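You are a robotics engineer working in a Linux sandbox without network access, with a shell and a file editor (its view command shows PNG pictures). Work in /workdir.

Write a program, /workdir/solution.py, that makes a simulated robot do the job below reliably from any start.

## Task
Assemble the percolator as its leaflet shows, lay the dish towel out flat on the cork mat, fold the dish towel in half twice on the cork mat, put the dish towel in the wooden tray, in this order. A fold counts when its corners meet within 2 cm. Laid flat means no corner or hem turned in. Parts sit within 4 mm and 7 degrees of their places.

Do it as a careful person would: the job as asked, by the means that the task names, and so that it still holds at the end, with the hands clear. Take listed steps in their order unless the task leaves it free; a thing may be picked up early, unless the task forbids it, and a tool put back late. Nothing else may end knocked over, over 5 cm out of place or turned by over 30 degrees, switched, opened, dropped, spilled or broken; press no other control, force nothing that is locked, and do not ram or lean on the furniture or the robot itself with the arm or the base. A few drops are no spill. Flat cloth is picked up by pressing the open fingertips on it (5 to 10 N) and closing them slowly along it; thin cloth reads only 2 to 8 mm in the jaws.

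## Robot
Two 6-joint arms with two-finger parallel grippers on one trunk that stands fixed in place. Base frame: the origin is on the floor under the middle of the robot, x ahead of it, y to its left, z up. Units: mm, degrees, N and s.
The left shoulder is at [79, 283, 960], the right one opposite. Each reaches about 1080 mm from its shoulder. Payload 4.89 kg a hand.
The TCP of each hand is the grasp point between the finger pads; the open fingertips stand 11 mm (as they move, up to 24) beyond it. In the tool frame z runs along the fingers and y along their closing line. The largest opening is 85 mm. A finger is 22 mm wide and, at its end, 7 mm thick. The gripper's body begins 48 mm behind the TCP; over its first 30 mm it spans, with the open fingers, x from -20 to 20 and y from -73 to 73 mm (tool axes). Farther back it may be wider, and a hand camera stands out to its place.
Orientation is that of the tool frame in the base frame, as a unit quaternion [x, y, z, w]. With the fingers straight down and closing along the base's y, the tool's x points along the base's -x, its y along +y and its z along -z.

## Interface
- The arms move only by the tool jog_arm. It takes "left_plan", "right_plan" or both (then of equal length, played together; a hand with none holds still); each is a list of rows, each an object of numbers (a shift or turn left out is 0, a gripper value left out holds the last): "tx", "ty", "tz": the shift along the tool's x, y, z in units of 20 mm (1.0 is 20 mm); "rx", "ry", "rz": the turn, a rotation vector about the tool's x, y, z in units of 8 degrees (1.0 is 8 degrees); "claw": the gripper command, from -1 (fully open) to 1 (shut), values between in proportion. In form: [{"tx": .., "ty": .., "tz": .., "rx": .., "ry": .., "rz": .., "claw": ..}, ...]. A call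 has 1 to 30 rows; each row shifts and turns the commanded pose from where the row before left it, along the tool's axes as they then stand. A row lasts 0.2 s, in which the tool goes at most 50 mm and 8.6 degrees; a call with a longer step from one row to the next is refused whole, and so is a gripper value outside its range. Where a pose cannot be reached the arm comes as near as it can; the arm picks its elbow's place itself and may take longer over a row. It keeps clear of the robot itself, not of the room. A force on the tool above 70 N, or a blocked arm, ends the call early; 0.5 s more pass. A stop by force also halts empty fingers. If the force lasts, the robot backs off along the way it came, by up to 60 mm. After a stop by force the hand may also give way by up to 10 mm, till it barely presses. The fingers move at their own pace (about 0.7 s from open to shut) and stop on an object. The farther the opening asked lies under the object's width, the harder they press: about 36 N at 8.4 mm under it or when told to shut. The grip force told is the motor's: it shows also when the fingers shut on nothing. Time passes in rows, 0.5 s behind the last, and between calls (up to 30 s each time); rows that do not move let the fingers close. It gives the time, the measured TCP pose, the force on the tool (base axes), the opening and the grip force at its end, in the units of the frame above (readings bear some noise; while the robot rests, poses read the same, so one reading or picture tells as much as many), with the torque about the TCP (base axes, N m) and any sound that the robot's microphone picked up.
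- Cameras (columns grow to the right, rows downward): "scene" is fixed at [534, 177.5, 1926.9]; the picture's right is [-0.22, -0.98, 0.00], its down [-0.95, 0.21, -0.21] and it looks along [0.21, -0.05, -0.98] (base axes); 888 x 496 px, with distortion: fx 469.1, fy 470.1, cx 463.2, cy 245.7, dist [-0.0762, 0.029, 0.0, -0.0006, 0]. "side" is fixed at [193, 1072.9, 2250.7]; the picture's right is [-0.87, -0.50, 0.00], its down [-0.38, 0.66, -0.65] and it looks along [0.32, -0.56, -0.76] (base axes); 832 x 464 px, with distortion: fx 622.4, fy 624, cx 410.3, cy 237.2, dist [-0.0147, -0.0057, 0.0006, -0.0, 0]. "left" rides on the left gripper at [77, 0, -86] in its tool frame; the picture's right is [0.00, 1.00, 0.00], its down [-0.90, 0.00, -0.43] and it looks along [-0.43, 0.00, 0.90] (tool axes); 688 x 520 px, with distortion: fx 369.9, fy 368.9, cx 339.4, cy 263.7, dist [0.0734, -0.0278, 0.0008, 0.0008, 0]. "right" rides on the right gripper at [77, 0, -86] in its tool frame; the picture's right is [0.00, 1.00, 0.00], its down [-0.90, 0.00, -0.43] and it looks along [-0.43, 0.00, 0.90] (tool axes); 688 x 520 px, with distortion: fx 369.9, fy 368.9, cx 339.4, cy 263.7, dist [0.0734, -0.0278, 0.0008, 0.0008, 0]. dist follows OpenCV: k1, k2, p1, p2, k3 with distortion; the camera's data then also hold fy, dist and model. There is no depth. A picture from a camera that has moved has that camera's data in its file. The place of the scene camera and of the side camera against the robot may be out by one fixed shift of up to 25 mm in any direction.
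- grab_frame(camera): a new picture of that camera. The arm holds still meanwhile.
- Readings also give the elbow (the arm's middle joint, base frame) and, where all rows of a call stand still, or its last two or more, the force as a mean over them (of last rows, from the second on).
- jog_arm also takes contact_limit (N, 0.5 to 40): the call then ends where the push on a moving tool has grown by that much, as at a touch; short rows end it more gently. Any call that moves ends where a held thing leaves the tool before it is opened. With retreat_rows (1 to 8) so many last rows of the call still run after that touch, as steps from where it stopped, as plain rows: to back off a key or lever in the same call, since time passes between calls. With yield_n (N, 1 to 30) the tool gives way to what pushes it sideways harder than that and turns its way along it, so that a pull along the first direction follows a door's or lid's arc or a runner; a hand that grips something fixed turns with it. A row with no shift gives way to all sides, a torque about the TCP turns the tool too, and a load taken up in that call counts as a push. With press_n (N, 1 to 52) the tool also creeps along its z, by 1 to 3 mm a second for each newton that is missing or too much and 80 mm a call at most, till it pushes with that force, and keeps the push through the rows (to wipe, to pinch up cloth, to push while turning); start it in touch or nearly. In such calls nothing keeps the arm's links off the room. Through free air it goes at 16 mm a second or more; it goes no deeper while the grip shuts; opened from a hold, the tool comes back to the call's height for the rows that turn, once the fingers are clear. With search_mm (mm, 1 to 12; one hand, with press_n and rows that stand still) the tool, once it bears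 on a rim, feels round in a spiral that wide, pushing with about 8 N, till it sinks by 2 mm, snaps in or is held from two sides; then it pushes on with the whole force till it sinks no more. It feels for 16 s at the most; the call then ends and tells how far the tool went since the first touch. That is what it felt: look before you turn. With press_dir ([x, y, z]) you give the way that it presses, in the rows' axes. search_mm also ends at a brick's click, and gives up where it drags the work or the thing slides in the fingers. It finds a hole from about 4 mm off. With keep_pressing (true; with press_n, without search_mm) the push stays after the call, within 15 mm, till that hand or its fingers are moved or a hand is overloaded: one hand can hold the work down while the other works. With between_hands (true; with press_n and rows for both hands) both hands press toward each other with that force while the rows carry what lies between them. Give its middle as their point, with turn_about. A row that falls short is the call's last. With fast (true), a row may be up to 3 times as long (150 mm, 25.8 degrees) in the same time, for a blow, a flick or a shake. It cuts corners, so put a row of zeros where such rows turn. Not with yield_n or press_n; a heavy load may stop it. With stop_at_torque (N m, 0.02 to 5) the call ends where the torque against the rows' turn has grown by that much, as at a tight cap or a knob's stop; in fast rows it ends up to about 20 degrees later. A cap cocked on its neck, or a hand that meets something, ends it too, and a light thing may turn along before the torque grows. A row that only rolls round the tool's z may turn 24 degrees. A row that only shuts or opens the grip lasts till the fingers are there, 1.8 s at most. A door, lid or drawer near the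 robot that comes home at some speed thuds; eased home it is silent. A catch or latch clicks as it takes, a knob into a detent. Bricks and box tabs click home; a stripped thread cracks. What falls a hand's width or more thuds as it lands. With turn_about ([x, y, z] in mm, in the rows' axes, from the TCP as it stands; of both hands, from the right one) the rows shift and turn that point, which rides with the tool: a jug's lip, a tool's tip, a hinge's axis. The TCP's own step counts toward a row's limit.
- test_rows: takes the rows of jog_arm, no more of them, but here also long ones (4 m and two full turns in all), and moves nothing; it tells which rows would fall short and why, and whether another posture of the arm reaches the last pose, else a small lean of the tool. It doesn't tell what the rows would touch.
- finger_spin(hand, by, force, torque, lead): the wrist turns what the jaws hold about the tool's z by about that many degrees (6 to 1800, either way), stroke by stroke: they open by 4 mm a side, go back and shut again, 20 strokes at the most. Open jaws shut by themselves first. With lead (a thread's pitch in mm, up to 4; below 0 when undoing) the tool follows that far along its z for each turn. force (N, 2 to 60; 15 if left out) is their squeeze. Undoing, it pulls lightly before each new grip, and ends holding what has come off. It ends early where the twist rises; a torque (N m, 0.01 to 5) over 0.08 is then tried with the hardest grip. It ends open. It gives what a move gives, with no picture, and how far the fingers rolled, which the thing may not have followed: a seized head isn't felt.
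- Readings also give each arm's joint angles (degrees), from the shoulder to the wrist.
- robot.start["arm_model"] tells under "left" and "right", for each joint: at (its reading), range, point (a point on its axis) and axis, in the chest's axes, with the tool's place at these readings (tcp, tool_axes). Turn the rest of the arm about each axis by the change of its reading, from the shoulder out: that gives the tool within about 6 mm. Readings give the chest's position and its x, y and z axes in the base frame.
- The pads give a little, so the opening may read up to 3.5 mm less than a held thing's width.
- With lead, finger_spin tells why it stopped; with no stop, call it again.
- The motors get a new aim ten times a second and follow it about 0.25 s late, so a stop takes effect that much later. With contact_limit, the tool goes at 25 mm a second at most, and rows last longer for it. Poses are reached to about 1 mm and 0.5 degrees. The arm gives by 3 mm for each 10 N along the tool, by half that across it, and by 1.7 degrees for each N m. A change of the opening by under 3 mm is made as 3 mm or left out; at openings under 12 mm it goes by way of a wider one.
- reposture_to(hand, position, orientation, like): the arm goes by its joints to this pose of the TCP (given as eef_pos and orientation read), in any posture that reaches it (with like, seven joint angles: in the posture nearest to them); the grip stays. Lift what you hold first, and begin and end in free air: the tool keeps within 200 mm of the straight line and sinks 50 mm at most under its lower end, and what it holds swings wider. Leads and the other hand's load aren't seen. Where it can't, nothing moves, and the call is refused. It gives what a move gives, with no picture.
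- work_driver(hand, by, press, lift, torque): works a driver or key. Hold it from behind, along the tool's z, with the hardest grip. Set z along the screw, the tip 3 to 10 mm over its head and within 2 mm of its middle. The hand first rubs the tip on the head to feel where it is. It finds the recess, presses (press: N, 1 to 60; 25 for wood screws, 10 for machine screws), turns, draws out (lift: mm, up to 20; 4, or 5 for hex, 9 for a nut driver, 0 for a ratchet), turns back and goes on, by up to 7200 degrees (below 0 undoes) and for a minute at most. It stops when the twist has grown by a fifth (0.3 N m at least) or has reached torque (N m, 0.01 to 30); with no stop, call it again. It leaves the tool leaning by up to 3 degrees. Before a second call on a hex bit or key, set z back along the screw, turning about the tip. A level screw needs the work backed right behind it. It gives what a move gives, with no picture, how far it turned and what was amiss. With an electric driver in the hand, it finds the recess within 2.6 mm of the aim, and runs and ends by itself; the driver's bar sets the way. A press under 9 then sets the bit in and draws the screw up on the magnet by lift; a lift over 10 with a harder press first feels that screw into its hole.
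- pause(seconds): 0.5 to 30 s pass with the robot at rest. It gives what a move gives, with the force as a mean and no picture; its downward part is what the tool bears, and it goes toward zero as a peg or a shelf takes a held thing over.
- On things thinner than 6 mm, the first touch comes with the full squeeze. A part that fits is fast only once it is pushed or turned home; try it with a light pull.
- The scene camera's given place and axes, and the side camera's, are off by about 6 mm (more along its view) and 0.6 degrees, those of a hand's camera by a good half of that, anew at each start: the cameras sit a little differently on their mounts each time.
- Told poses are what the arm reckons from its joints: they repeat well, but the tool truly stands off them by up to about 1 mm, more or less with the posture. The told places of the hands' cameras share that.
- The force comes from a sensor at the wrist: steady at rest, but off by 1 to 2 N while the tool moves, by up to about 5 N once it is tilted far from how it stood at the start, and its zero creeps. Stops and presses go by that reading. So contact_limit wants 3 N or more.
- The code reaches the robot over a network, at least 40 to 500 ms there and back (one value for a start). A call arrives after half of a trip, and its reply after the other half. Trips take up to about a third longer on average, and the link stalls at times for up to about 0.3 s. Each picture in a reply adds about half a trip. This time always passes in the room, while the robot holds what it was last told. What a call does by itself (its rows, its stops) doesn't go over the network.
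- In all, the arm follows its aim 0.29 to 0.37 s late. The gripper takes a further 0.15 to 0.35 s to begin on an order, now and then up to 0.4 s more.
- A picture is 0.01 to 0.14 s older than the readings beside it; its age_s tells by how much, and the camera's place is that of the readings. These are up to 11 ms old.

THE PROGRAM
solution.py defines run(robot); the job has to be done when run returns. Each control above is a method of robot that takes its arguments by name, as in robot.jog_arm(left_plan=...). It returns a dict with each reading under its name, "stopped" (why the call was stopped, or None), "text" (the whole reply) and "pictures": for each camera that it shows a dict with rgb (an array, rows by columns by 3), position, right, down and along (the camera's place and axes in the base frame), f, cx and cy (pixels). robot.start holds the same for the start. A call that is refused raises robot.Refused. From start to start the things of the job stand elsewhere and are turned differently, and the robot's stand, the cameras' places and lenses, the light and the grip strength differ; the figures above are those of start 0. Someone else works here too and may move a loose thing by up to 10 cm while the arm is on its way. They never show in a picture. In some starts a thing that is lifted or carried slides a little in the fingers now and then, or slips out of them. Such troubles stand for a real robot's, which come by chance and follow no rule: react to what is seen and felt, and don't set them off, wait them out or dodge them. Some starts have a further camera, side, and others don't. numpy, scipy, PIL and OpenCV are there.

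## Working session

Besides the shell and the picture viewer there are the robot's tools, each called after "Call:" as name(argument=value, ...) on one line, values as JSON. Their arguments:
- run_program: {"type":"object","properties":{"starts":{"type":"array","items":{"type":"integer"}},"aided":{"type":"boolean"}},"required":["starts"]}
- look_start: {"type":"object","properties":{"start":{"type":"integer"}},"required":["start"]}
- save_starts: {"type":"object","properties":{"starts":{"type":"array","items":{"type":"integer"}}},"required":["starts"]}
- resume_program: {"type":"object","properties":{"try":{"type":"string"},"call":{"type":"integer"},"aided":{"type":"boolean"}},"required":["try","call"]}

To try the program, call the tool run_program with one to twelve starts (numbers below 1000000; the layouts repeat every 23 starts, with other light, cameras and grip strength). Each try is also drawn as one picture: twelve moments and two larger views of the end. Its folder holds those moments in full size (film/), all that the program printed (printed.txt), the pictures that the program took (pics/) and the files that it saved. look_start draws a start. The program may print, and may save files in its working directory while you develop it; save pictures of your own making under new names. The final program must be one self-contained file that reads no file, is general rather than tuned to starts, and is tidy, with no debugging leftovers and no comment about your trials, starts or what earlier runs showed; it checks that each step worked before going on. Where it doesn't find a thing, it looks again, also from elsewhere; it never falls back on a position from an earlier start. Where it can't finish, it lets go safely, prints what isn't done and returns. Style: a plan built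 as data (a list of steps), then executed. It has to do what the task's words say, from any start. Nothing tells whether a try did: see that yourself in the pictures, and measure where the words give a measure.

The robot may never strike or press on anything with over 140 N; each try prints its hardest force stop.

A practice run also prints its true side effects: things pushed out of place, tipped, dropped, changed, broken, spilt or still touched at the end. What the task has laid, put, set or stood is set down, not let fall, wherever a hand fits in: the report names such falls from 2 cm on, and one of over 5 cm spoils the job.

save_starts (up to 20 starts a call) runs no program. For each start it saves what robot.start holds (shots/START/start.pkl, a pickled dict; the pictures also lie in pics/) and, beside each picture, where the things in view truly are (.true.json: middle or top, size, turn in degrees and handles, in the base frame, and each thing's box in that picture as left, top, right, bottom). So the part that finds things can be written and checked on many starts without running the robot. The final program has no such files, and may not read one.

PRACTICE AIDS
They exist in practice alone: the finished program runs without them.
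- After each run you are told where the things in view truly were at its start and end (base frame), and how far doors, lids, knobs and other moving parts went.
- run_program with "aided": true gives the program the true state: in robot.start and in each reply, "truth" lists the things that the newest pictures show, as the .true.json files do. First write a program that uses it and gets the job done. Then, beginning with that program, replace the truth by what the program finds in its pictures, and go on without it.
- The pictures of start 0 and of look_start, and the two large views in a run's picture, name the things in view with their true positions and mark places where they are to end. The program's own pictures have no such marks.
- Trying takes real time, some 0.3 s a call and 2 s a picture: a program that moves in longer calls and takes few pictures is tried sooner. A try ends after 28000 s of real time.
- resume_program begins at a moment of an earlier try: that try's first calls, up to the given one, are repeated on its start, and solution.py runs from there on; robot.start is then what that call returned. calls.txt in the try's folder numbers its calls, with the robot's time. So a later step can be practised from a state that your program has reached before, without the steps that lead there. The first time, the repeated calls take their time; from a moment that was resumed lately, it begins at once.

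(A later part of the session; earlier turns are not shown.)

View /workdir/v/m.png

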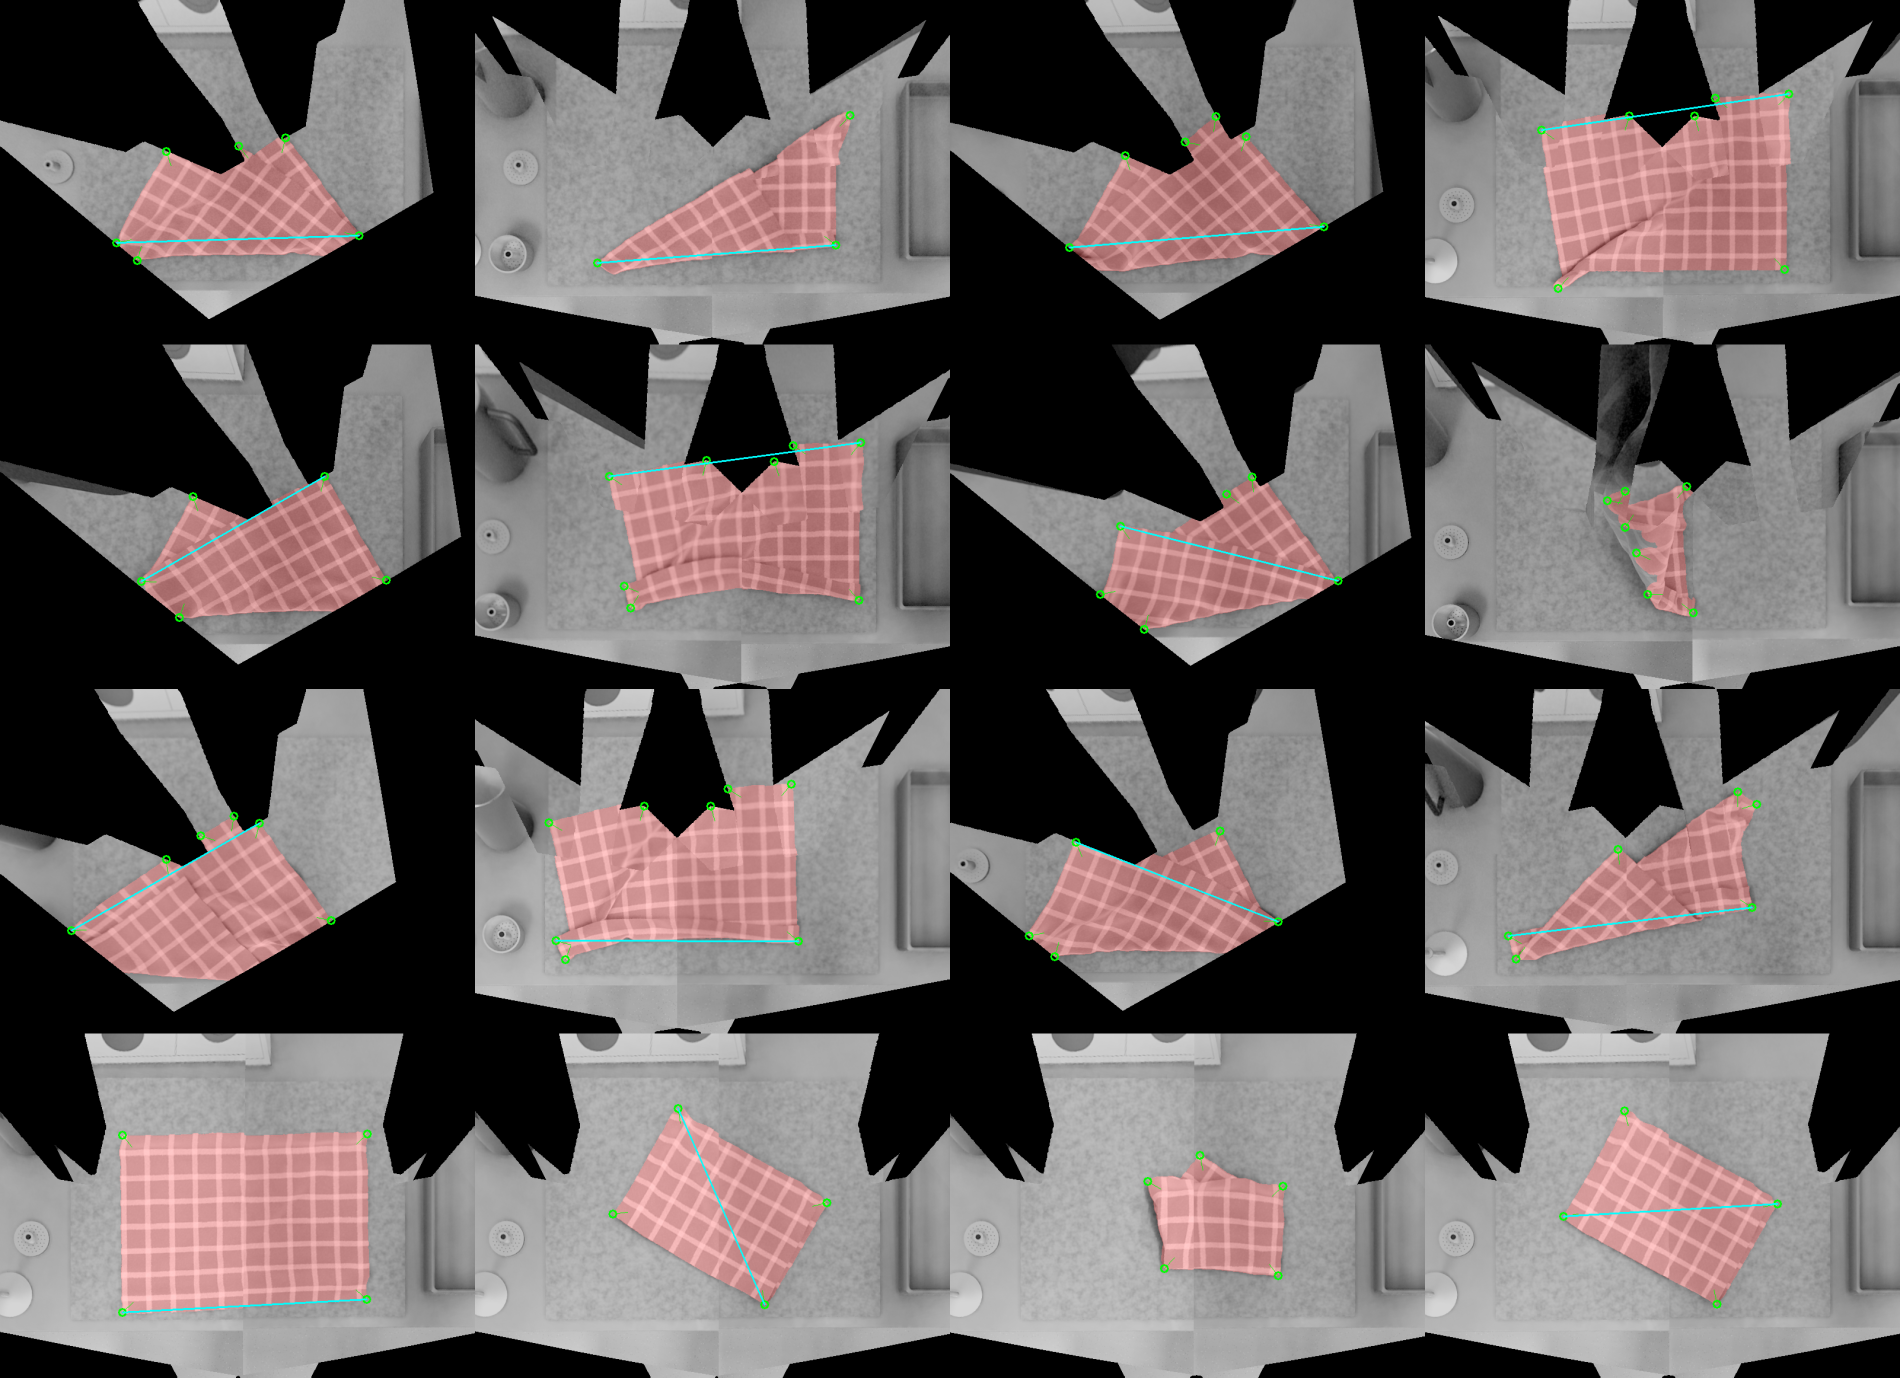

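```bash
cd /workdir && ls && ls p src && cat p/00_head.py p/01_note.py p/10_shot.py
```

```text
dev.py
lg.sh
mont_runs.py
montage.py
mp.py
p
pics
runs
shots
show_truth.py
solution.py
src
start0
t_tip.py
tools.py
v
p:
00_head.py
01_note.py
10_shot.py
20_towel_sight.py

src:
base0.py
base1.py
cloth_aided.py
e1.py
e2.py
e3.py
e4.py
e5.py
e6.py
e7.py
e8.py
"""Assembles the percolator, then spreads the dish towel, folds it twice and puts it in the tray.

All lengths are in mm and all angles in degrees, in the robot's base frame.
"""
from dataclasses import dataclass
from itertools import combinations, permutations

import cv2
import numpy as np
from scipy import ndimage
from scipy.optimize import least_squares
from scipy.spatial.transform import Rotation, Slerp

SIDE = {"left": 1, "right": -1}
OTHER = {"left": "right", "right": "left"}
UP = np.array([0.0, 0.0, 1.0])


class Trouble(Exception):
    """A step did not come out as it should."""


# ---------------------------------------------------------------- geometry

def unit(v):
    v = np.asarray(v, float)
    return v / np.linalg.norm(v)


def heading(angle):
    """The level unit vector at this angle from the base's x."""
    return np.array([np.cos(np.radians(angle)), np.sin(np.radians(angle)), 0.0])


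def angle_of(v):
    return float(np.degrees(np.arctan2(v[1], v[0])))


def wrap(angle, period=360):
    return (angle + period / 2) % period - period / 2


def at(point, z):
    return np.array([point[0], point[1], z], float)


def gap(a, b):
    """The distance of two points as seen from above."""
    return float(np.hypot(a[0] - b[0], a[1] - b[1]))


def turn(axis, angle):
    return Rotation.from_rotvec(unit(axis) * angle, degrees=True).as_matrix()


def down(yaw=0.0):
    """Fingers straight down; at yaw 0 they close along y and the camera is on the robot's side."""
    return turn(UP, yaw) @ np.diag([-1.0, 1.0, -1.0])


def lean(frame, toward, angle):
    """The tool frame tipped so that the wrist moves toward this bearing."""
    return turn(np.cross(UP, heading(toward)), angle) @ frame


def ahead(yaw, tilt):
    """Fingers raised by tilt from straight down toward the bearing yaw, the camera above them."""
    return lean(down(yaw), yaw + 180, tilt)


def note(*a):
    import sys
    if 'dev' in sys.modules: print(*a)
    else:
        with open('log.txt', 'a') as f: print(*a, file=f)


# ---------------------------------------------------------------- pictures

CAMERA_PLACE = np.array([77.0, 0.0, -86.0])
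CAMERA_AXIS = np.array([-0.431, 0.0, 0.902])
CAMERA_FRAME = np.stack([[0.0, 1.0, 0.0], np.cross(CAMERA_AXIS, [0, 1, 0]), CAMERA_AXIS], axis=1)


def viewpoint(target, frame, distance):
    """The tool pose that has the target in the middle of the hand camera's picture."""
    return np.asarray(target, float) - frame @ (CAMERA_PLACE + distance * CAMERA_AXIS), frame


class Grid:
    """A level raster about a middle: rows run along x, columns along y."""

    def __init__(self, middle, half_x, half_y, step):
        self.step = step
        self.origin = np.array([middle[0] - half_x, middle[1] - half_y], float)
        self.shape = (int(2 * half_x / step) + 1, int(2 * half_y / step) + 1)
        self.xy = self.place(np.stack(np.indices(self.shape), axis=-1))

    def place(self, cell):
        return self.origin + np.asarray(cell, float) * self.step

    def cell(self, point):
        return (np.asarray(point, float)[..., :2] - self.origin) / self.step

    def points(self, z):
        return np.dstack([self.xy, np.full(self.shape, float(z))])

    def read(self, layer, points):
        cells = np.moveaxis(self.cell(points), -1, 0)
        return ndimage.map_coordinates(layer.astype(np.float32), cells, order=1)

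    def disc(self, radius):
        size = 2 * max(1, int(round(radius / self.step))) + 1
        return cv2.getStructuringElement(cv2.MORPH_ELLIPSE, (size, size))


class Shot:
    """A hand camera's picture; mount is that camera's measured turn (degrees) and shift (mm)."""

    def __init__(self, picture, hand, opening, mount):
        self.hand, self.mount = hand, mount
        self.rgb = np.asarray(picture["rgb"], np.float32)
        self.told_place = np.array(picture["position"], float)
        axes = np.stack([picture[name] for name in ("right", "down", "along")], axis=1)
        self.told_frame = Rotation.from_matrix(axes).as_matrix()
        self.focal = np.array([picture["f"], picture.get("fy", picture["f"])], float)
        self.middle = np.array([picture["cx"], picture["cy"]], float)
        self.distortion = np.array(picture.get("dist", np.zeros(5)), float)
        self.tool_frame = self.told_frame @ CAMERA_FRAME.T
        self.tool_place = self.told_place - self.tool_frame @ CAMERA_PLACE
        self.free = self.clear_of_fingers(opening)

    def pose(self, mount=None):
        mount = self.mount if mount is None else mount
        frame = self.told_frame @ Rotation.from_rotvec(mount[:3], degrees=True).as_matrix()
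        return self.told_place + self.told_frame @ mount[3:], frame

    def project(self, points):
        place, frame = self.pose()
        local = (np.asarray(points, float) - place) @ frame
        depth = np.maximum(local[..., 2], 1e-3)
        x, y = np.clip(local[..., 0] / depth, -1.5, 1.5), np.clip(local[..., 1] / depth, -1.5, 1.5)
        k1, k2, p1, p2, k3 = self.distortion
        r = x * x + y * y
        radial = 1 + r * (k1 + r * (k2 + r * k3))
        bent = np.stack([x * radial + 2 * p1 * x * y + p2 * (r + 2 * x * x),
                         y * radial + 2 * p2 * x * y + p1 * (r + 2 * y * y)], axis=-1)
        return self.middle + self.focal * bent

    def rays(self, pixels):
        """The base-frame directions in which these pixels (column, row) look."""
        bent = (np.asarray(pixels, float).reshape(-1, 1, 2) - self.middle) / self.focal
        flat = cv2.undistortPoints(bent, np.eye(3), self.distortion).reshape(-1, 2)
        rays = np.column_stack([flat, np.ones(len(flat))]) @ self.pose()[1].T
        return rays / np.linalg.norm(rays, axis=1, keepdims=True)

    def clear_of_fingers(self, opening):
        """Marks the pixels that the hand's own fingers leave free."""
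        free = np.ones(self.rgb.shape[:2], np.uint8)
        inner, tip = opening / 2 - 3, 28 - 13 * (opening / 85) ** 2
        for sign in (1, -1):
            for corners in ([(inner, tip), (inner + 16, tip), (inner + 23, -22), (inner, -22)],
                            [(inner, -20), (inner + 31, -20), (66, -70), (inner / 3, -70)]):
                box = np.array([[x, sign * y, z] for y, z in corners for x in (-15, 15)])
                pixels = self.project(self.tool_place + box @ self.tool_frame.T)
                cv2.fillConvexPoly(free, cv2.convexHull(pixels.astype(np.int32)), 0)
        return free

    def sample(self, points):
        """The colours at a 2D array of points, and which of them are in view."""
        pixels = self.project(points).astype(np.float32)
        colours = cv2.remap(self.rgb, pixels, None, cv2.INTER_LINEAR)
        return colours, cv2.remap(self.free, pixels, None, cv2.INTER_NEAREST) > 0


def tints(colours):
    """Log red/green and log green/blue: shade cancels out and a colour cast only shifts them."""
    logs = np.log(colours + 6)
    return logs[..., 0] - logs[..., 1], logs[..., 1] - logs[..., 2]


def cork_tints(shot):
    """The tints of the brown surfaces in a picture, to which all colours are referred."""
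    red, yellow = tints(cv2.blur(shot.rgb, (5, 5)))
    brown = (shot.free > 0) & (yellow > 0.4) & (red > 0.12) & (red < 0.7)
    if brown.sum() < 1500:
        return 0.37, 0.61
    return float(np.median(red[brown])), float(np.median(yellow[brown]))


class Layers:
    """A picture as seen from straight above, true to scale at one height."""

    def __init__(self, shot, grid, z):
        self.colours, self.seen = shot.sample(grid.points(z))
        red, yellow = tints(cv2.GaussianBlur(self.colours, (0, 0), 0.9 / grid.step))
        cork_red, cork_yellow = cork_tints(shot)
        self.red, self.yellow = red - cork_red, yellow - cork_yellow
        self.brown = self.seen & (self.yellow > -0.22) & (np.abs(self.red) < 0.28)
        self.green = self.seen & (self.red < -0.36) & (self.yellow > -0.55)
        self.grey = np.log(self.colours.mean(axis=2) + 6)


def mosaic(shots, grid, z):
    """Layers of several pictures joined: each place is taken from the steepest view of it."""
    views = [Layers(shot, grid, z) for shot in shots]
    offs = []
    for shot, view in zip(shots, views):
        inside = cv2.erode(view.seen.astype(np.uint8), grid.disc(3)) > 0
        place = shot.pose()[0]
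        offs.append(np.where(inside, np.linalg.norm(grid.xy - place[:2], axis=2) / (place[2] - z), np.inf))
    best, joined = np.argmin(offs, axis=0), views[0]
    for name in ("red", "yellow", "brown", "green", "grey"):
        setattr(joined, name, np.choose(best, [getattr(view, name) for view in views]))
    joined.seen = np.isfinite(np.min(offs, axis=0))
    for mask in (joined.brown, joined.green):
        mask &= joined.seen
    return joined


def peak(score):
    """The place of a score map's maximum, to a fraction of a cell; None if it lies on the border."""
    i, j = np.unravel_index(np.argmax(score), score.shape)
    if i in (0, score.shape[0] - 1) or j in (0, score.shape[1] - 1):
        return None
    lines = (score[i - 1:i + 2, j], score[i, j - 1:j + 2])
    return np.array([i, j]) + [0.5 * (a - c) / min(a - 2 * b + c, -1e-9) for a, b, c in lines]


# ---------------------------------------------------------------- camera calibration

def grain(shot, grid, z):
    """The cork's grain from above, and where the picture shows cork."""
    view = Layers(shot, grid, z)
    fine, coarse = (cv2.GaussianBlur(view.grey, (0, 0), s / grid.step) for s in (max(1.0, grid.step), 6))
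    return fine - coarse, cv2.erode(view.brown.astype(np.uint8), grid.disc(6)) > 0


def cork_height(first, second, middle):
    """The height at which the cork's grain agrees best in two pictures, and how well."""
    grid = Grid(middle, 300, 420, 2.0)
    best = (0.0, None)
    for z in np.arange(620.0, 880.0, 3.0):
        (a, a_ok), (b, b_ok) = grain(first, grid, z), grain(second, grid, z)
        both = a_ok & b_ok
        if both.sum() > 3000:
            best = max(best, (float(np.corrcoef(a[both], b[both])[0, 1]), z), key=lambda pair: pair[0])
    return best[1], best[0]


def match_grain(shots, grid, z, reach):
    """Places on the cork that two pictures share, as (picture, picture, ray, ray) in camera axes."""
    half, search = int(20 / grid.step), int(reach / grid.step)
    views = [grain(shot, grid, z) for shot in shots]
    whole = [cv2.erode(ok.astype(np.uint8), np.ones((2 * half + 1,) * 2, np.uint8)) > 0 for _, ok in views]
    matches = []
    for a, b in combinations(range(len(shots)), 2):
        found = []
        for i in range(half + search, grid.shape[0] - half - search, 2 * half):
            for j in range(half + search, grid.shape[1] - half - search, 2 * half):
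                if whole[a][i, j] and whole[b][i, j]:
                    patch = views[a][0][i - half:i + half + 1, j - half:j + half + 1]
                    wide = half + search
                    area = views[b][0][i - wide:i + wide + 1, j - wide:j + wide + 1]
                    score = cv2.matchTemplate(area, patch, cv2.TM_CCOEFF_NORMED)
                    place = peak(score)
                    if place is not None and score.max() > 0.65:
                        found.append([grid.place([i, j]), grid.place(np.add([i, j], place - search))])
        if len(found) >= 4:
            ends = np.concatenate([found, np.full((len(found), 2, 1), z)], axis=2)
            rays = [(ends[:, k] - shots[n].pose()[0]) @ shots[n].pose()[1] for k, n in enumerate((a, b))]
            matches.append((shots[a], shots[b], *rays))
    return matches


def calibrate(shots, mounts, middle, z):
    """Fits both hand cameras' mounts (in place) and the mat's height to the cork's grain."""
    grid = Grid(middle, 230, 310, 0.8)

    def on_cork(shot, rays, values):
        place, frame = shot.pose(values[:6] if shot.hand == "left" else values[6:12])
        rays = rays @ frame.T
        return place[:2] + rays[:, :2] * (values[12] - place[2]) / rays[:, 2:]

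    def misfit(values, matches):
        apart = [(on_cork(a, rays_a, values) - on_cork(b, rays_b, values)).ravel()
                 for a, b, rays_a, rays_b in matches]
        return np.concatenate(apart + [values[:12] / np.tile([0.5] * 3 + [4.0] * 3, 2)])

    for reach in (16, 4):
        matches = match_grain(shots, grid, z, reach)
        if sum(len(match[2]) for match in matches) < 40:
            raise Trouble("the hand cameras could not be calibrated on the cork")
        start = np.concatenate([mounts["left"], mounts["right"], [z]])
        fit = least_squares(misfit, start, args=(matches,), loss="soft_l1", f_scale=0.7)
        mounts["left"][:], mounts["right"][:], z = fit.x[:6], fit.x[6:12], float(fit.x[12])
        note("calibrate", fit.x.round(2), len(fit.fun) // 2, np.percentile(np.abs(fit.fun), [50, 90]).round(2))
    return z


# ---------------------------------------------------------------- mat and tray

def find_rectangle(view, grid, size, inside, outside):
    """The middle and bearing at which a rectangle has 'inside' within its edges and 'outside' round them."""
    evidence = (inside.astype(np.float32) - outside.astype(np.float32))
    reach = int((np.hypot(*size) / 2 + 16) / grid.step)
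    padded = cv2.copyMakeBorder(evidence, reach, reach, reach, reach, cv2.BORDER_CONSTANT, value=0)
    offsets = (np.stack(np.indices((2 * reach + 1,) * 2), axis=-1) - reach) * grid.step

    def best_at(angle):
        beyond = np.maximum(np.abs(offsets @ heading(angle)[:2]) - size[0] / 2,
                            np.abs(offsets @ heading(angle + 90)[:2]) - size[1] / 2)
        template = np.clip(-beyond / grid.step, -1, 1) * (np.abs(beyond) < 12)
        score = cv2.matchTemplate(padded, template.astype(np.float32), cv2.TM_CCORR)
        place = peak(score)
        if place is None:
            return 0.0, None, angle
        return score.max() / np.abs(template).sum(), grid.place(place), angle

    coarse = max((best_at(angle) for angle in np.arange(-45, 46, 3.0)), key=lambda found: found[0])
    return max((best_at(coarse[2] + more) for more in np.arange(-2, 2.1, 0.5)), key=lambda found: found[0])
```

```bash
cd /workdir && cat p/20_towel_sight.py dev.py lg.sh mp.py mont_runs.py
```

```text
@dataclass
class Rectangle:
    """Something oblong that lies level; length is measured along the bearing."""
    middle: np.ndarray
    bearing: float
    length: float
    width: float

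    def beyond(self, points):
        """How far points lie outside the edges (negative inside)."""
        offsets = np.asarray(points, float)[..., :2] - self.middle[:2]
        return np.maximum(np.abs(offsets @ heading(self.bearing)[:2]) - self.length / 2,
                          np.abs(offsets @ heading(self.bearing + 90)[:2]) - self.width / 2)


# ---------------------------------------------------------------- seeing the towel

TOWEL_LENGTH, TOWEL_WIDTH = 420.0, 300.0


def largest_patch(mask):
    count, labels, stats, _ = cv2.connectedComponentsWithStats(mask.astype(np.uint8))
    if count < 2:
        return np.zeros(mask.shape, bool)
    return labels == 1 + np.argmax(stats[1:, cv2.CC_STAT_AREA])


def border(mask):
    """The outer border of a mask's one patch, as (row, column) pairs."""
    lines, _ = cv2.findContours(mask.astype(np.uint8), cv2.RETR_EXTERNAL, cv2.CHAIN_APPROX_NONE)
    return max(lines, key=len)[:, 0, ::-1]


@dataclass
class Hem:
    """A long hem that lies uncovered: its ends, the way out of the cloth and how clean it looks."""
    ends: np.ndarray
    outward: np.ndarray
    merit: float


class LyingTowel:
    """The towel as the hand cameras see it from above."""

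    def __init__(self, shots, middle, z, half=(290, 400)):
        self.grid = grid = Grid(middle, *half, 1.0)
        view = mosaic(shots, grid, z)
        red = cv2.morphologyEx((view.seen & (view.red > 0.4)).astype(np.uint8), cv2.MORPH_OPEN, grid.disc(1))
        cloth = view.seen & (view.red > -0.3) & ((view.yellow < -0.2) | (view.red > 0.45))
        cloth &= cv2.dilate(red, grid.disc(13)) > 0
        cloth = cv2.morphologyEx(cloth.astype(np.uint8), cv2.MORPH_OPEN, grid.disc(1))
        self.mask = ndimage.binary_fill_holes(largest_patch(cloth))
        self.area = float(self.mask.sum())
        if self.area < 4000:
            raise Trouble("the towel is not in view")
        self.outline = grid.place(border(self.mask))
        self.middle = grid.xy[self.mask].mean(axis=0)
        self.depth = ndimage.distance_transform_edt(self.mask)
        self.whole = bool(view.seen[cv2.dilate(self.mask.astype(np.uint8), grid.disc(4)) > 0].all())
        slope = sum(part * ndimage.gaussian_filter(view.red, 1.5, order=order)
                    for part, order in ((1, (1, 0)), (1j, (0, 1))))
        strength = np.abs(slope) ** 2 * (self.depth > 5)
        weave = strength * np.exp(4j * np.angle(slope))
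        self.weave = ndimage.gaussian_filter(weave, 12) / (ndimage.gaussian_filter(strength, 12) + 1e-6)

    def depth_at(self, points):
        """How far inside the outline these points lie (0 outside)."""
        return self.grid.read(self.depth, points)

    def tips(self):
        """The outline's jutting corners, each with the bearing that halves it and its angle."""
        line, count = self.outline, len(self.outline)
        back, ahead_of = (np.roll(line, shift, axis=0) - line for shift in (28, -28))
        back, ahead_of = (np.arctan2(v[:, 1], v[:, 0]) for v in (back, ahead_of))
        opening = np.abs(wrap(np.degrees(ahead_of - back)))
        halving = np.degrees(np.angle(np.exp(1j * back) + np.exp(1j * ahead_of)))
        sharpest = ndimage.minimum_filter1d(opening + 1e-6 * np.arange(count), 41, mode="wrap")
        found = np.nonzero((opening + 1e-6 * np.arange(count) == sharpest) & (opening < 140))[0]
        return [(line[k], halving[k], opening[k]) for k in found
                if self.depth_at([line[k] + 10 * heading(halving[k])[:2]])[0] > 0.5]

    def hems(self):
        """Long hems, the cleanest first: between two corners, with the stripes running along them."""
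        found = []
        for (a, _, angle_a), (b, _, angle_b) in permutations(self.tips(), 2):
            length = gap(a, b)
            if not TOWEL_LENGTH - 70 < length < TOWEL_LENGTH + 18:
                continue
            bearing = angle_of(b - a)
            outward = heading(bearing + 90)[:2]
            line = a + np.linspace(0.12, 0.88, 20)[:, None] * (b - a)

            def along_stripes(points):
                fit = self.grid.read((self.weave * np.exp(-4j * np.radians(bearing))).real, points)
                return float(np.mean(np.maximum(fit, 0) ** 2 * (self.depth_at(points) > 0)))

            merit = along_stripes(line - 25 * outward) - 0.7 * along_stripes(line + 22 * outward)
            merit -= max(0, TOWEL_LENGTH - 15 - length) / 200
            merit -= sum(max(0, abs(angle - 90) - 12) for angle in (angle_a, angle_b)) / 300
            found.append(Hem(np.array([a, b]), outward, merit))
        return sorted(found, key=lambda hem: -hem.merit)

    def rectangle(self):
        """The rectangle that fits the outline, its bearing along the longer sides, and the worst flaw."""
        box = cv2.boxPoints(cv2.minAreaRect(self.outline.astype(np.float32))).astype(float)
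        if gap(box[0], box[1]) < gap(box[1], box[2]):
            box = np.roll(box, 1, axis=0)
        middle, bearing = box.mean(axis=0), angle_of(box[1] - box[0])
        size = np.array([gap(box[0], box[1]), gap(box[1], box[2])])
        for _ in range(3):
            axes = np.array([heading(bearing)[:2], heading(bearing + 90)[:2]])
            local = (self.outline - middle) @ axes.T
            shift, twist = np.zeros(2), []
            for k in (0, 1):
                across, along = local[:, k], local[:, 1 - k]
                sides = [(np.abs(along) < size[1 - k] / 2 - 12) & (sign * across > size[k] / 4) for sign in (1, -1)]
                if min(side.sum() for side in sides) < 10:
                    return Rectangle(middle, bearing, *size), np.inf
                (slope_a, a), (slope_b, b) = (np.polyfit(along[side], across[side], 1) for side in sides)
                shift[k], size[k] = (a + b) / 2, a - b + 1
                twist.append((2 * k - 1) * (slope_a + slope_b) / 2)
            middle, bearing = middle + shift @ axes, bearing + np.degrees(twist[0])
        shape = Rectangle(middle, wrap(bearing, 180), *size)
        return shape, float(np.abs(shape.beyond(self.outline)).max())


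def hanging_tip(shot, near):
    """The ray to the lowest point of the towel, which hangs about the upright line through 'near'."""
    red, yellow = tints(cv2.GaussianBlur(shot.rgb, (0, 0), 1.0))
    pale = (shot.free > 0) & (shot.rgb.min(axis=2) > 70) & (np.abs(red - yellow) < 0.2)
    cast_red, cast_yellow = (np.median(t[pale]) if pale.sum() > 2000 else 0.1 for t in (red, yellow))
    red, yellow = red - cast_red, yellow - cast_yellow
    green = cv2.GaussianBlur(shot.rgb[..., 1], (0, 0), 0.7)
    sliver = green < 0.8 * cv2.morphologyEx(green, cv2.MORPH_CLOSE, np.ones((1, 45)))
    sure = largest_patch(cv2.morphologyEx(((shot.free > 0) & (red > 0.3) & (red - yellow > 0.4)).astype(np.uint8),
                                          cv2.MORPH_CLOSE, np.ones((15, 15))))
    cloth = ((red > 0.17) & (red - yellow > 0.15)) | (sliver & (red > 0.02) & (red - yellow > -0.06))
    cloth &= ndimage.distance_transform_edt(~sure) < 120
    cloth = cv2.morphologyEx(((cloth | sure) & (shot.free > 0)).astype(np.uint8), cv2.MORPH_CLOSE, np.ones((5, 5)))
    cloth = largest_patch(cloth)
    if cloth.sum() < 400:
        return None
    pixels = border(cloth)[:, ::-1]
    place, rays = shot.pose()[0], shot.rays(pixels)
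    toward = at(np.asarray(near) - place, 0)
    heights = rays[:, 2] / np.maximum(rays @ unit(toward), 0.1)
    lowest = int(np.argmin(heights))
    column, row = pixels[lowest]
    cut_off = cv2.erode(shot.free, np.ones((9, 9)), borderValue=0)[row, column] == 0
    return None if cut_off else (place, rays[lowest])


def meeting_point(rays):
    """The point nearest to several rays, and its largest distance from one of them."""
    across = [np.eye(3) - np.outer(way, way) for _, way in rays]
    point = np.linalg.solve(sum(across), sum(m @ place for m, (place, _) in zip(across, rays)))
    return point, max(np.linalg.norm(m @ (point - place)) for m, (place, _) in zip(across, rays))
import json, glob, cv2, numpy as np, importlib, sys
def build(parts=None):
    src = ''.join(open(f).read() for f in sorted(glob.glob('/workdir/p/*.py')))
    ns = {'__name__': 'sol'}; import types; m = types.ModuleType('sol'); sys.modules['sol'] = m
    open('/tmp/sol_dev.py', 'w').write(src); exec(compile(src, '/tmp/sol_dev.py', 'exec'), m.__dict__); return m
S = build()
def shot(path, opening=85, mount=None):
    path = path.replace('.png', ''); c = json.load(open(path + '.json')); c['rgb'] = cv2.imread(path + '.png')[:, :, ::-1]
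    return S.Shot(c, path.split('_')[-1], opening, np.zeros(6) if mount is None else mount)
def pics(run, cam=''): return sorted(glob.glob(f'/workdir/runs/{run}/pics/*{cam}.png'))
def show(ims, n, w=1900, out='/workdir/v/m.png'):
    from montage import montage
    ims = [np.clip(i if i.ndim == 3 else np.dstack([i] * 3), 0, 255).astype(np.uint8)[:, :, ::-1].copy() for i in ims]
    H = max(i.shape[0] for i in ims); W = max(i.shape[1] for i in ims)
    ims = [cv2.copyMakeBorder(i, 0, H - i.shape[0], 0, W - i.shape[1], 0) for i in ims]
    cv2.imwrite(out, montage(ims, n, w))
def truth(n):
    T = {}
    for f in glob.glob(f'/workdir/shots/{n}/pics/*.true.json'):
        d = json.load(open(f)); d = d if isinstance(d, list) else d['things']
        for t in d: T[t['name']] = t
    return T
np.set_printoptions(precision=2, suppress=True, linewidth=200)
#!/bin/bash
sed -E 's/stopped in.*as muc[h a-z;]*/STOP /; s/ F\[[-0-9, ]*\]//g; s/, /,/g' runs/$1/log.txt | grep -v " pic " | cut -c1-${2:-150}
import cv2,glob,sys
from montage import montage
def m(run,names,n=4,w=1900,out='v/m.png'):
    ims=[]
    fs=sorted(glob.glob(f'runs/{run}/pics/*.png'))
    for k in names:
        f=fs[k]; i=cv2.imread(f)
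        if 'left' in f or 'right' in f: i=i[::-1,::-1].copy()
        else: i=cv2.resize(i,(688,520))
        cv2.putText(i,f.split('/')[-1],(5,25),0,0.9,(0,255,255),2); ims.append(i)
    cv2.imwrite(out,montage(ims,n,w))
if __name__=='__main__':
    m(sys.argv[1],[int(a) for a in sys.argv[4:]],int(sys.argv[2]),int(sys.argv[3]))
import sys,glob,cv2,numpy as np
from montage import montage
# usage: out width  runs(comma) cam:idx ...   idx counts the pictures of that cam (negative from the end)
w=int(sys.argv[1]); runs=sys.argv[2].split(','); ims=[]
for r in runs:
    for spec in sys.argv[3:]:
        cam,idx=spec.split(':'); fs=sorted(glob.glob(f'runs/{r}/pics/*_{cam}.png'))
        try: f=fs[int(idx)]; i=cv2.imread(f)
        except Exception: f='none'; i=np.zeros((520,688,3),np.uint8)
        if cam in('left','right'): i=i[::-1,::-1].copy()
        else: i=cv2.resize(i[:,(i.shape[1]-int(i.shape[0]*688/520))//2:][:,:int(i.shape[0]*688/520)],(688,520))
        cv2.putText(i,r+' '+f.split('/')[-1],(5,25),0,0.9,(0,255,255),2); ims.append(i)
cv2.imwrite('v/m.png',montage(ims,len(sys.argv)-3,w))
```

```bash
cd /workdir && cat src/base1.py src/cloth_aided.py
```

```text
import numpy as np, cv2, time, pickle
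from scipy.spatial.transform import Rotation as Rot, Slerp
SIDE = dict(left=1, right=-1); OTHER = dict(left='right', right='left')
DOWN = np.array([[-1., 0, 0], [0, 1, 0], [0, 0, -1]])
UP = np.array([0, 0, 1.])
def rz(d): return Rot.from_euler('z', d, degrees=True).as_matrix()
def ry(d): return Rot.from_euler('y', d, degrees=True).as_matrix()
def rx(d): return Rot.from_euler('x', d, degrees=True).as_matrix()
def aim(az=0, tilt=0, roll=0): return rz(az) @ DOWN @ ry(-tilt) @ rz(roll)
def claw(w): return float(np.clip(1 - 2 * w / 85.0, -1, 1))
def unit(v): v = np.asarray(v, float); return v / np.linalg.norm(v)
CAM_AT = np.array([77., 0, -86]); CAM_AX = np.array([-0.431, 0, 0.902])
def view(target, R, dist): return np.array(target) - R @ (CAM_AT + dist * CAM_AX), R
def stretch(h, p, R):
    s = SIDE[h]; w2 = np.array(p) - 242 * R[:, 2] - [60, 420 * s, 960]
    a = np.arctan2(w2[1], w2[0]) + s * np.arcsin(133.5 / np.hypot(*w2[:2]))
    ax = np.array([-np.sin(a), np.cos(a), 0]); d5 = np.cross(R[:, 2], ax)
    w1 = w2 - 100 * unit(d5); w1 -= ax * (w1 @ ax)
    return np.linalg.norm(w1), np.linalg.norm(d5)
def ease(h, p, R, most=804):
    s = SIDE[h]; w2 = np.array(p) - 242 * R[:, 2] - [60, 420 * s, 960]
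    out = unit([w2[0], w2[1], 0])
    for deg in range(0, 46):
        Q = Rot.from_rotvec(np.cross(out, UP) * deg, degrees=True).as_matrix() @ R
        if stretch(h, p, Q)[0] <= most: return Q
    return R

def log(*a):
    with open('log.txt', 'a') as f: print(*a, file=f)
class Bot:
    def __init__(s, robot):
        s.r = robot; s.last = robot.start; s.n = 0; s.t0 = time.time()
    def pos(s, h): return np.array(s.last[h + '_eef_pos'], float)
    def rot(s, h): return Rot.from_quat(s.last[h + '_orientation']).as_matrix()
    def w(s, h): return s.last[h + '_width']
    def move(s, step=45, ramp=1, tail=0, opts={}, open={}, **ways):
        W = {}
        for h, g in ways.items():
            g = [g] if isinstance(g, tuple) else g
            W[h] = [(s.pos(h), s.rot(h))]
            for p, R in g: W[h].append((W[h][-1][0] if p is None else np.array(p, float), W[h][-1][1] if R is None else R))
        for h in W: W[h][1:] = [(p, ease(h, p, R)) for p, R in W[h][1:]]
        m = len(next(iter(W.values())))
        cost = [max(max(np.linalg.norm(w[k + 1][0] - w[k][0]) / step, np.degrees(Rot.from_matrix(w[k][1].T @ w[k + 1][1]).magnitude()) / 8.3, 1e-3) for w in W.values()) for k in range(m - 1)]
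        knots = np.concatenate([[0], np.cumsum(cost)])
        n = int(np.ceil(knots[-1]))
        u = np.concatenate([[0], np.cumsum(np.convolve(np.ones(n), np.ones(ramp)))]); u = np.clip(u / u[-1] * knots[-1], 0, knots[-1])
        P = {}
        for h, w in W.items():
            pts = np.stack([np.interp(u, knots, [q[0][i] for q in w]) for i in range(3)], 1)
            Rs = Slerp(knots, Rot.from_matrix([q[1] for q in w]))(u)
            t = Rs[:-1].inv().apply(np.diff(pts, axis=0)) / 20; r = (Rs[:-1].inv() * Rs[1:]).as_rotvec(degrees=True) / 8
            P[h + '_plan'] = [dict(zip(('tx', 'ty', 'tz', 'rx', 'ry', 'rz'), map(float, v))) for v in np.hstack([t, r])] + [dict(tx=0.0) for _ in range(tail)]
            if h in open: P[h + '_plan'][0]['claw'] = claw(open[h])
        for i in range(0, len(u) - 1 + tail, 30):
            t = s.r.test_rows(**{k: v[i:i + 30] for k, v in P.items()}); s.n += 1
            if 'every row' not in t['text']: log('TEST', {k: v for k, v in t.items() if k not in ('truth', 'pictures')})
            s.jog('move', **{k: v[i:i + 30] for k, v in P.items()}, **opts)
            if s.last['stopped']: break
        for h, w in W.items():
            e = np.linalg.norm(s.pos(h) - w[-1][0])
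            if e > 7 and not opts: log('   SHORT', h, round(e), '')
    def jog(s, what, **a):
        s.last = s.r.jog_arm(**a); s.n += 1; s.say(what)
    def say(s, what):
        L = s.last; st = (L['stopped'] or '')[:90]
        log(s.n, what, 'r%.0f' % (time.time() - s.t0), 't', L['time_s'], st, *[f"{h[0]}:{np.round(L[h+'_eef_pos']).astype(int).tolist()} F{np.round(L[h+'_ft_force']).astype(int).tolist()} w{L[h+'_width']}" for h in ('left', 'right')])
    def thing(s, n):
        for t in s.last.get('truth', []):
            if t['name'] == n: return t
    def tt(s, tag=''):
        t = s.thing('dish towel'); log('   towel', tag, np.array(t['own_corners']).astype(int).tolist(), t.get('lies_open'), t['top_z']); return np.array(t['own_corners'])
    def pinch(s, hands, w0, n=6, force=7):
        rows = [dict(tx=0.0)] + [dict(claw=claw(w), tx=0.002 * (-1) ** k) for k, w in enumerate(list(np.linspace(w0, 13, int(w0 / 6))[1:]) + [0] * 4)]
        s.jog('pinch', **{h + '_plan': rows for h in hands}, press_n=force)
    def grip(s, **ws): s.jog('grip', **{h + '_plan': [dict(claw=claw(w))] for h, w in ws.items()})
    def pause(s, t): s.last = s.r.pause(seconds=t); s.n += 1
    def pic(s, cam):
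        r = s.r.grab_frame(camera=cam); s.n += 1
        if 'truth' in r: s.last['truth'] = r['truth']
        log(s.n, 'pic', cam)
        return r['pictures'][cam]
def hold(h, tilt, az=0): return aim(az, tilt, 90 * SIDE[h])
Z0 = 744
def yaw_of(v): return float(np.degrees(np.arctan2(v[1], v[0])))
def rect(b):
    C = b.tt(); i = np.argsort(C[:, 1]); L = C[i[2:]]; R = C[i[:2]]
    L = L[np.argsort(L[:, 0])]; R = R[np.argsort(R[:, 0])]
    return dict(left=L, right=R)
def pinch_pair(b, P, n, w0=36, tail=6, side=16, force=7):
    """P: corners by hand, n: outward normal"""
    e = unit((P['left'] - P['right']) * [1, 1, 0]); az = yaw_of(np.cross(e, UP))
    G = {}
    for h in SIDE:
        p = P[h] - SIDE[h] * side * e - (tail + w0 / 2) * n; G[h] = p
    b.move(**{h: ([G[h][0], G[h][1], 800], hold(h, 0, az)) for h in SIDE}, open=dict(left=w0, right=w0))
    b.pic('left'); b.pic('right')
    b.move(**{h: ([G[h][0], G[h][1], 771], hold(h, 0, az)) for h in SIDE})
    b.pinch(list(SIDE), w0, n=4, force=force); b.pic('left'); b.pic('right'); b.tt('pinched')
    assert min(b.w('left'), b.w('right')) > 0.8
    return G
def overview(b, y0):
    b.move(left=view([770, y0 + 130, 744], aim(-10, -5), 400), right=view([770, y0 - 130, 744], aim(10, -5), 400), open=dict(left=85, right=85))
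    b.pic('left'); b.pic('right'); b.tt('over')
def both(f): return {h: f(h, SIDE[h]) for h in SIDE}
def fold1(b, y0):
    Q = rect(b); M = {h: Q[h].mean(0) for h in SIDE}
    e = unit((M['left'] - M['right']) * [1, 1, 0]); n = np.cross(e, UP)
    G = pinch_pair(b, M, n, w0=40, tail=-20); E = 390
    b.move(**both(lambda h, s: ([830, y0 + s * E / 2, 915], hold(h, 0))), ramp=2, tail=2); b.tt('hang1')
    b.move(**both(lambda h, s: [([780, y0 + s * E / 2, 880], hold(h, 10)), ([690, y0 + s * E / 2, 790], hold(h, 35)), ([660, y0 + s * E / 2, 772], hold(h, 40))]), ramp=2, step=30)
    b.tt('laid1'); b.pic('left'); b.pic('right')
    b.move(**both(lambda h, s: (b.pos(h) + [0, 0, 5], None)), open=dict(left=20, right=20), tail=2); b.tt('opened')
    b.move(**both(lambda h, s: [(b.pos(h) + [-25, 0, 10], None), (b.pos(h) + [-40, 0, 50], None)])); b.pic('left'); b.pic('right')
    overview(b, y0)
def fold2(b, y0, w0=60, force=8):
    C = b.tt(); e = unit((C[C[:, 1] > y0].mean(0) - C[C[:, 1] < y0].mean(0)) * [1, 1, 0]); n = np.cross(e, UP)
    c = C.mean(0) - 68 * n; az = yaw_of(n)
    b.move(left=([560, y0 + 380, 1050], None), right=([c[0], c[1], 800], aim(az)), open=dict(right=w0)); b.pic('right')
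    b.move(right=([c[0], c[1], 770], None))
    b.pinch(['right'], w0, force=force); b.pic('right'); b.tt('pinched2')
    b.move(right=([c[0] + 20, c[1], 985], None), ramp=2, tail=2); b.tt('hang2'); b.pic('left'); b.pic('scene')
    b.move(right=([c[0] + 170, c[1], 985], hold('right', 0)), left=view([850, c[1], 880], aim(-40, 50), 300), ramp=4, tail=2); b.tt('hang2'); b.pic('left')
    b.move(right=[([820, c[1], 935], hold('right', 10)), ([690, c[1], 795], hold('right', 35)), ([655, c[1], 775], hold('right', 40))], left=[(None, None), ([560, y0 + 380, 1050], None), (None, None)], ramp=2, step=30)
    b.tt('laid2'); b.pic('right')
    b.move(right=(b.pos('right') + [0, 0, 6], None), open=dict(right=28), tail=2); b.tt('opened')
    b.move(right=[(b.pos('right') + [-25, 0, 10], None), (b.pos('right') + [-40, 0, 50], None)]); b.pic('right')
    overview(b, y0)
```

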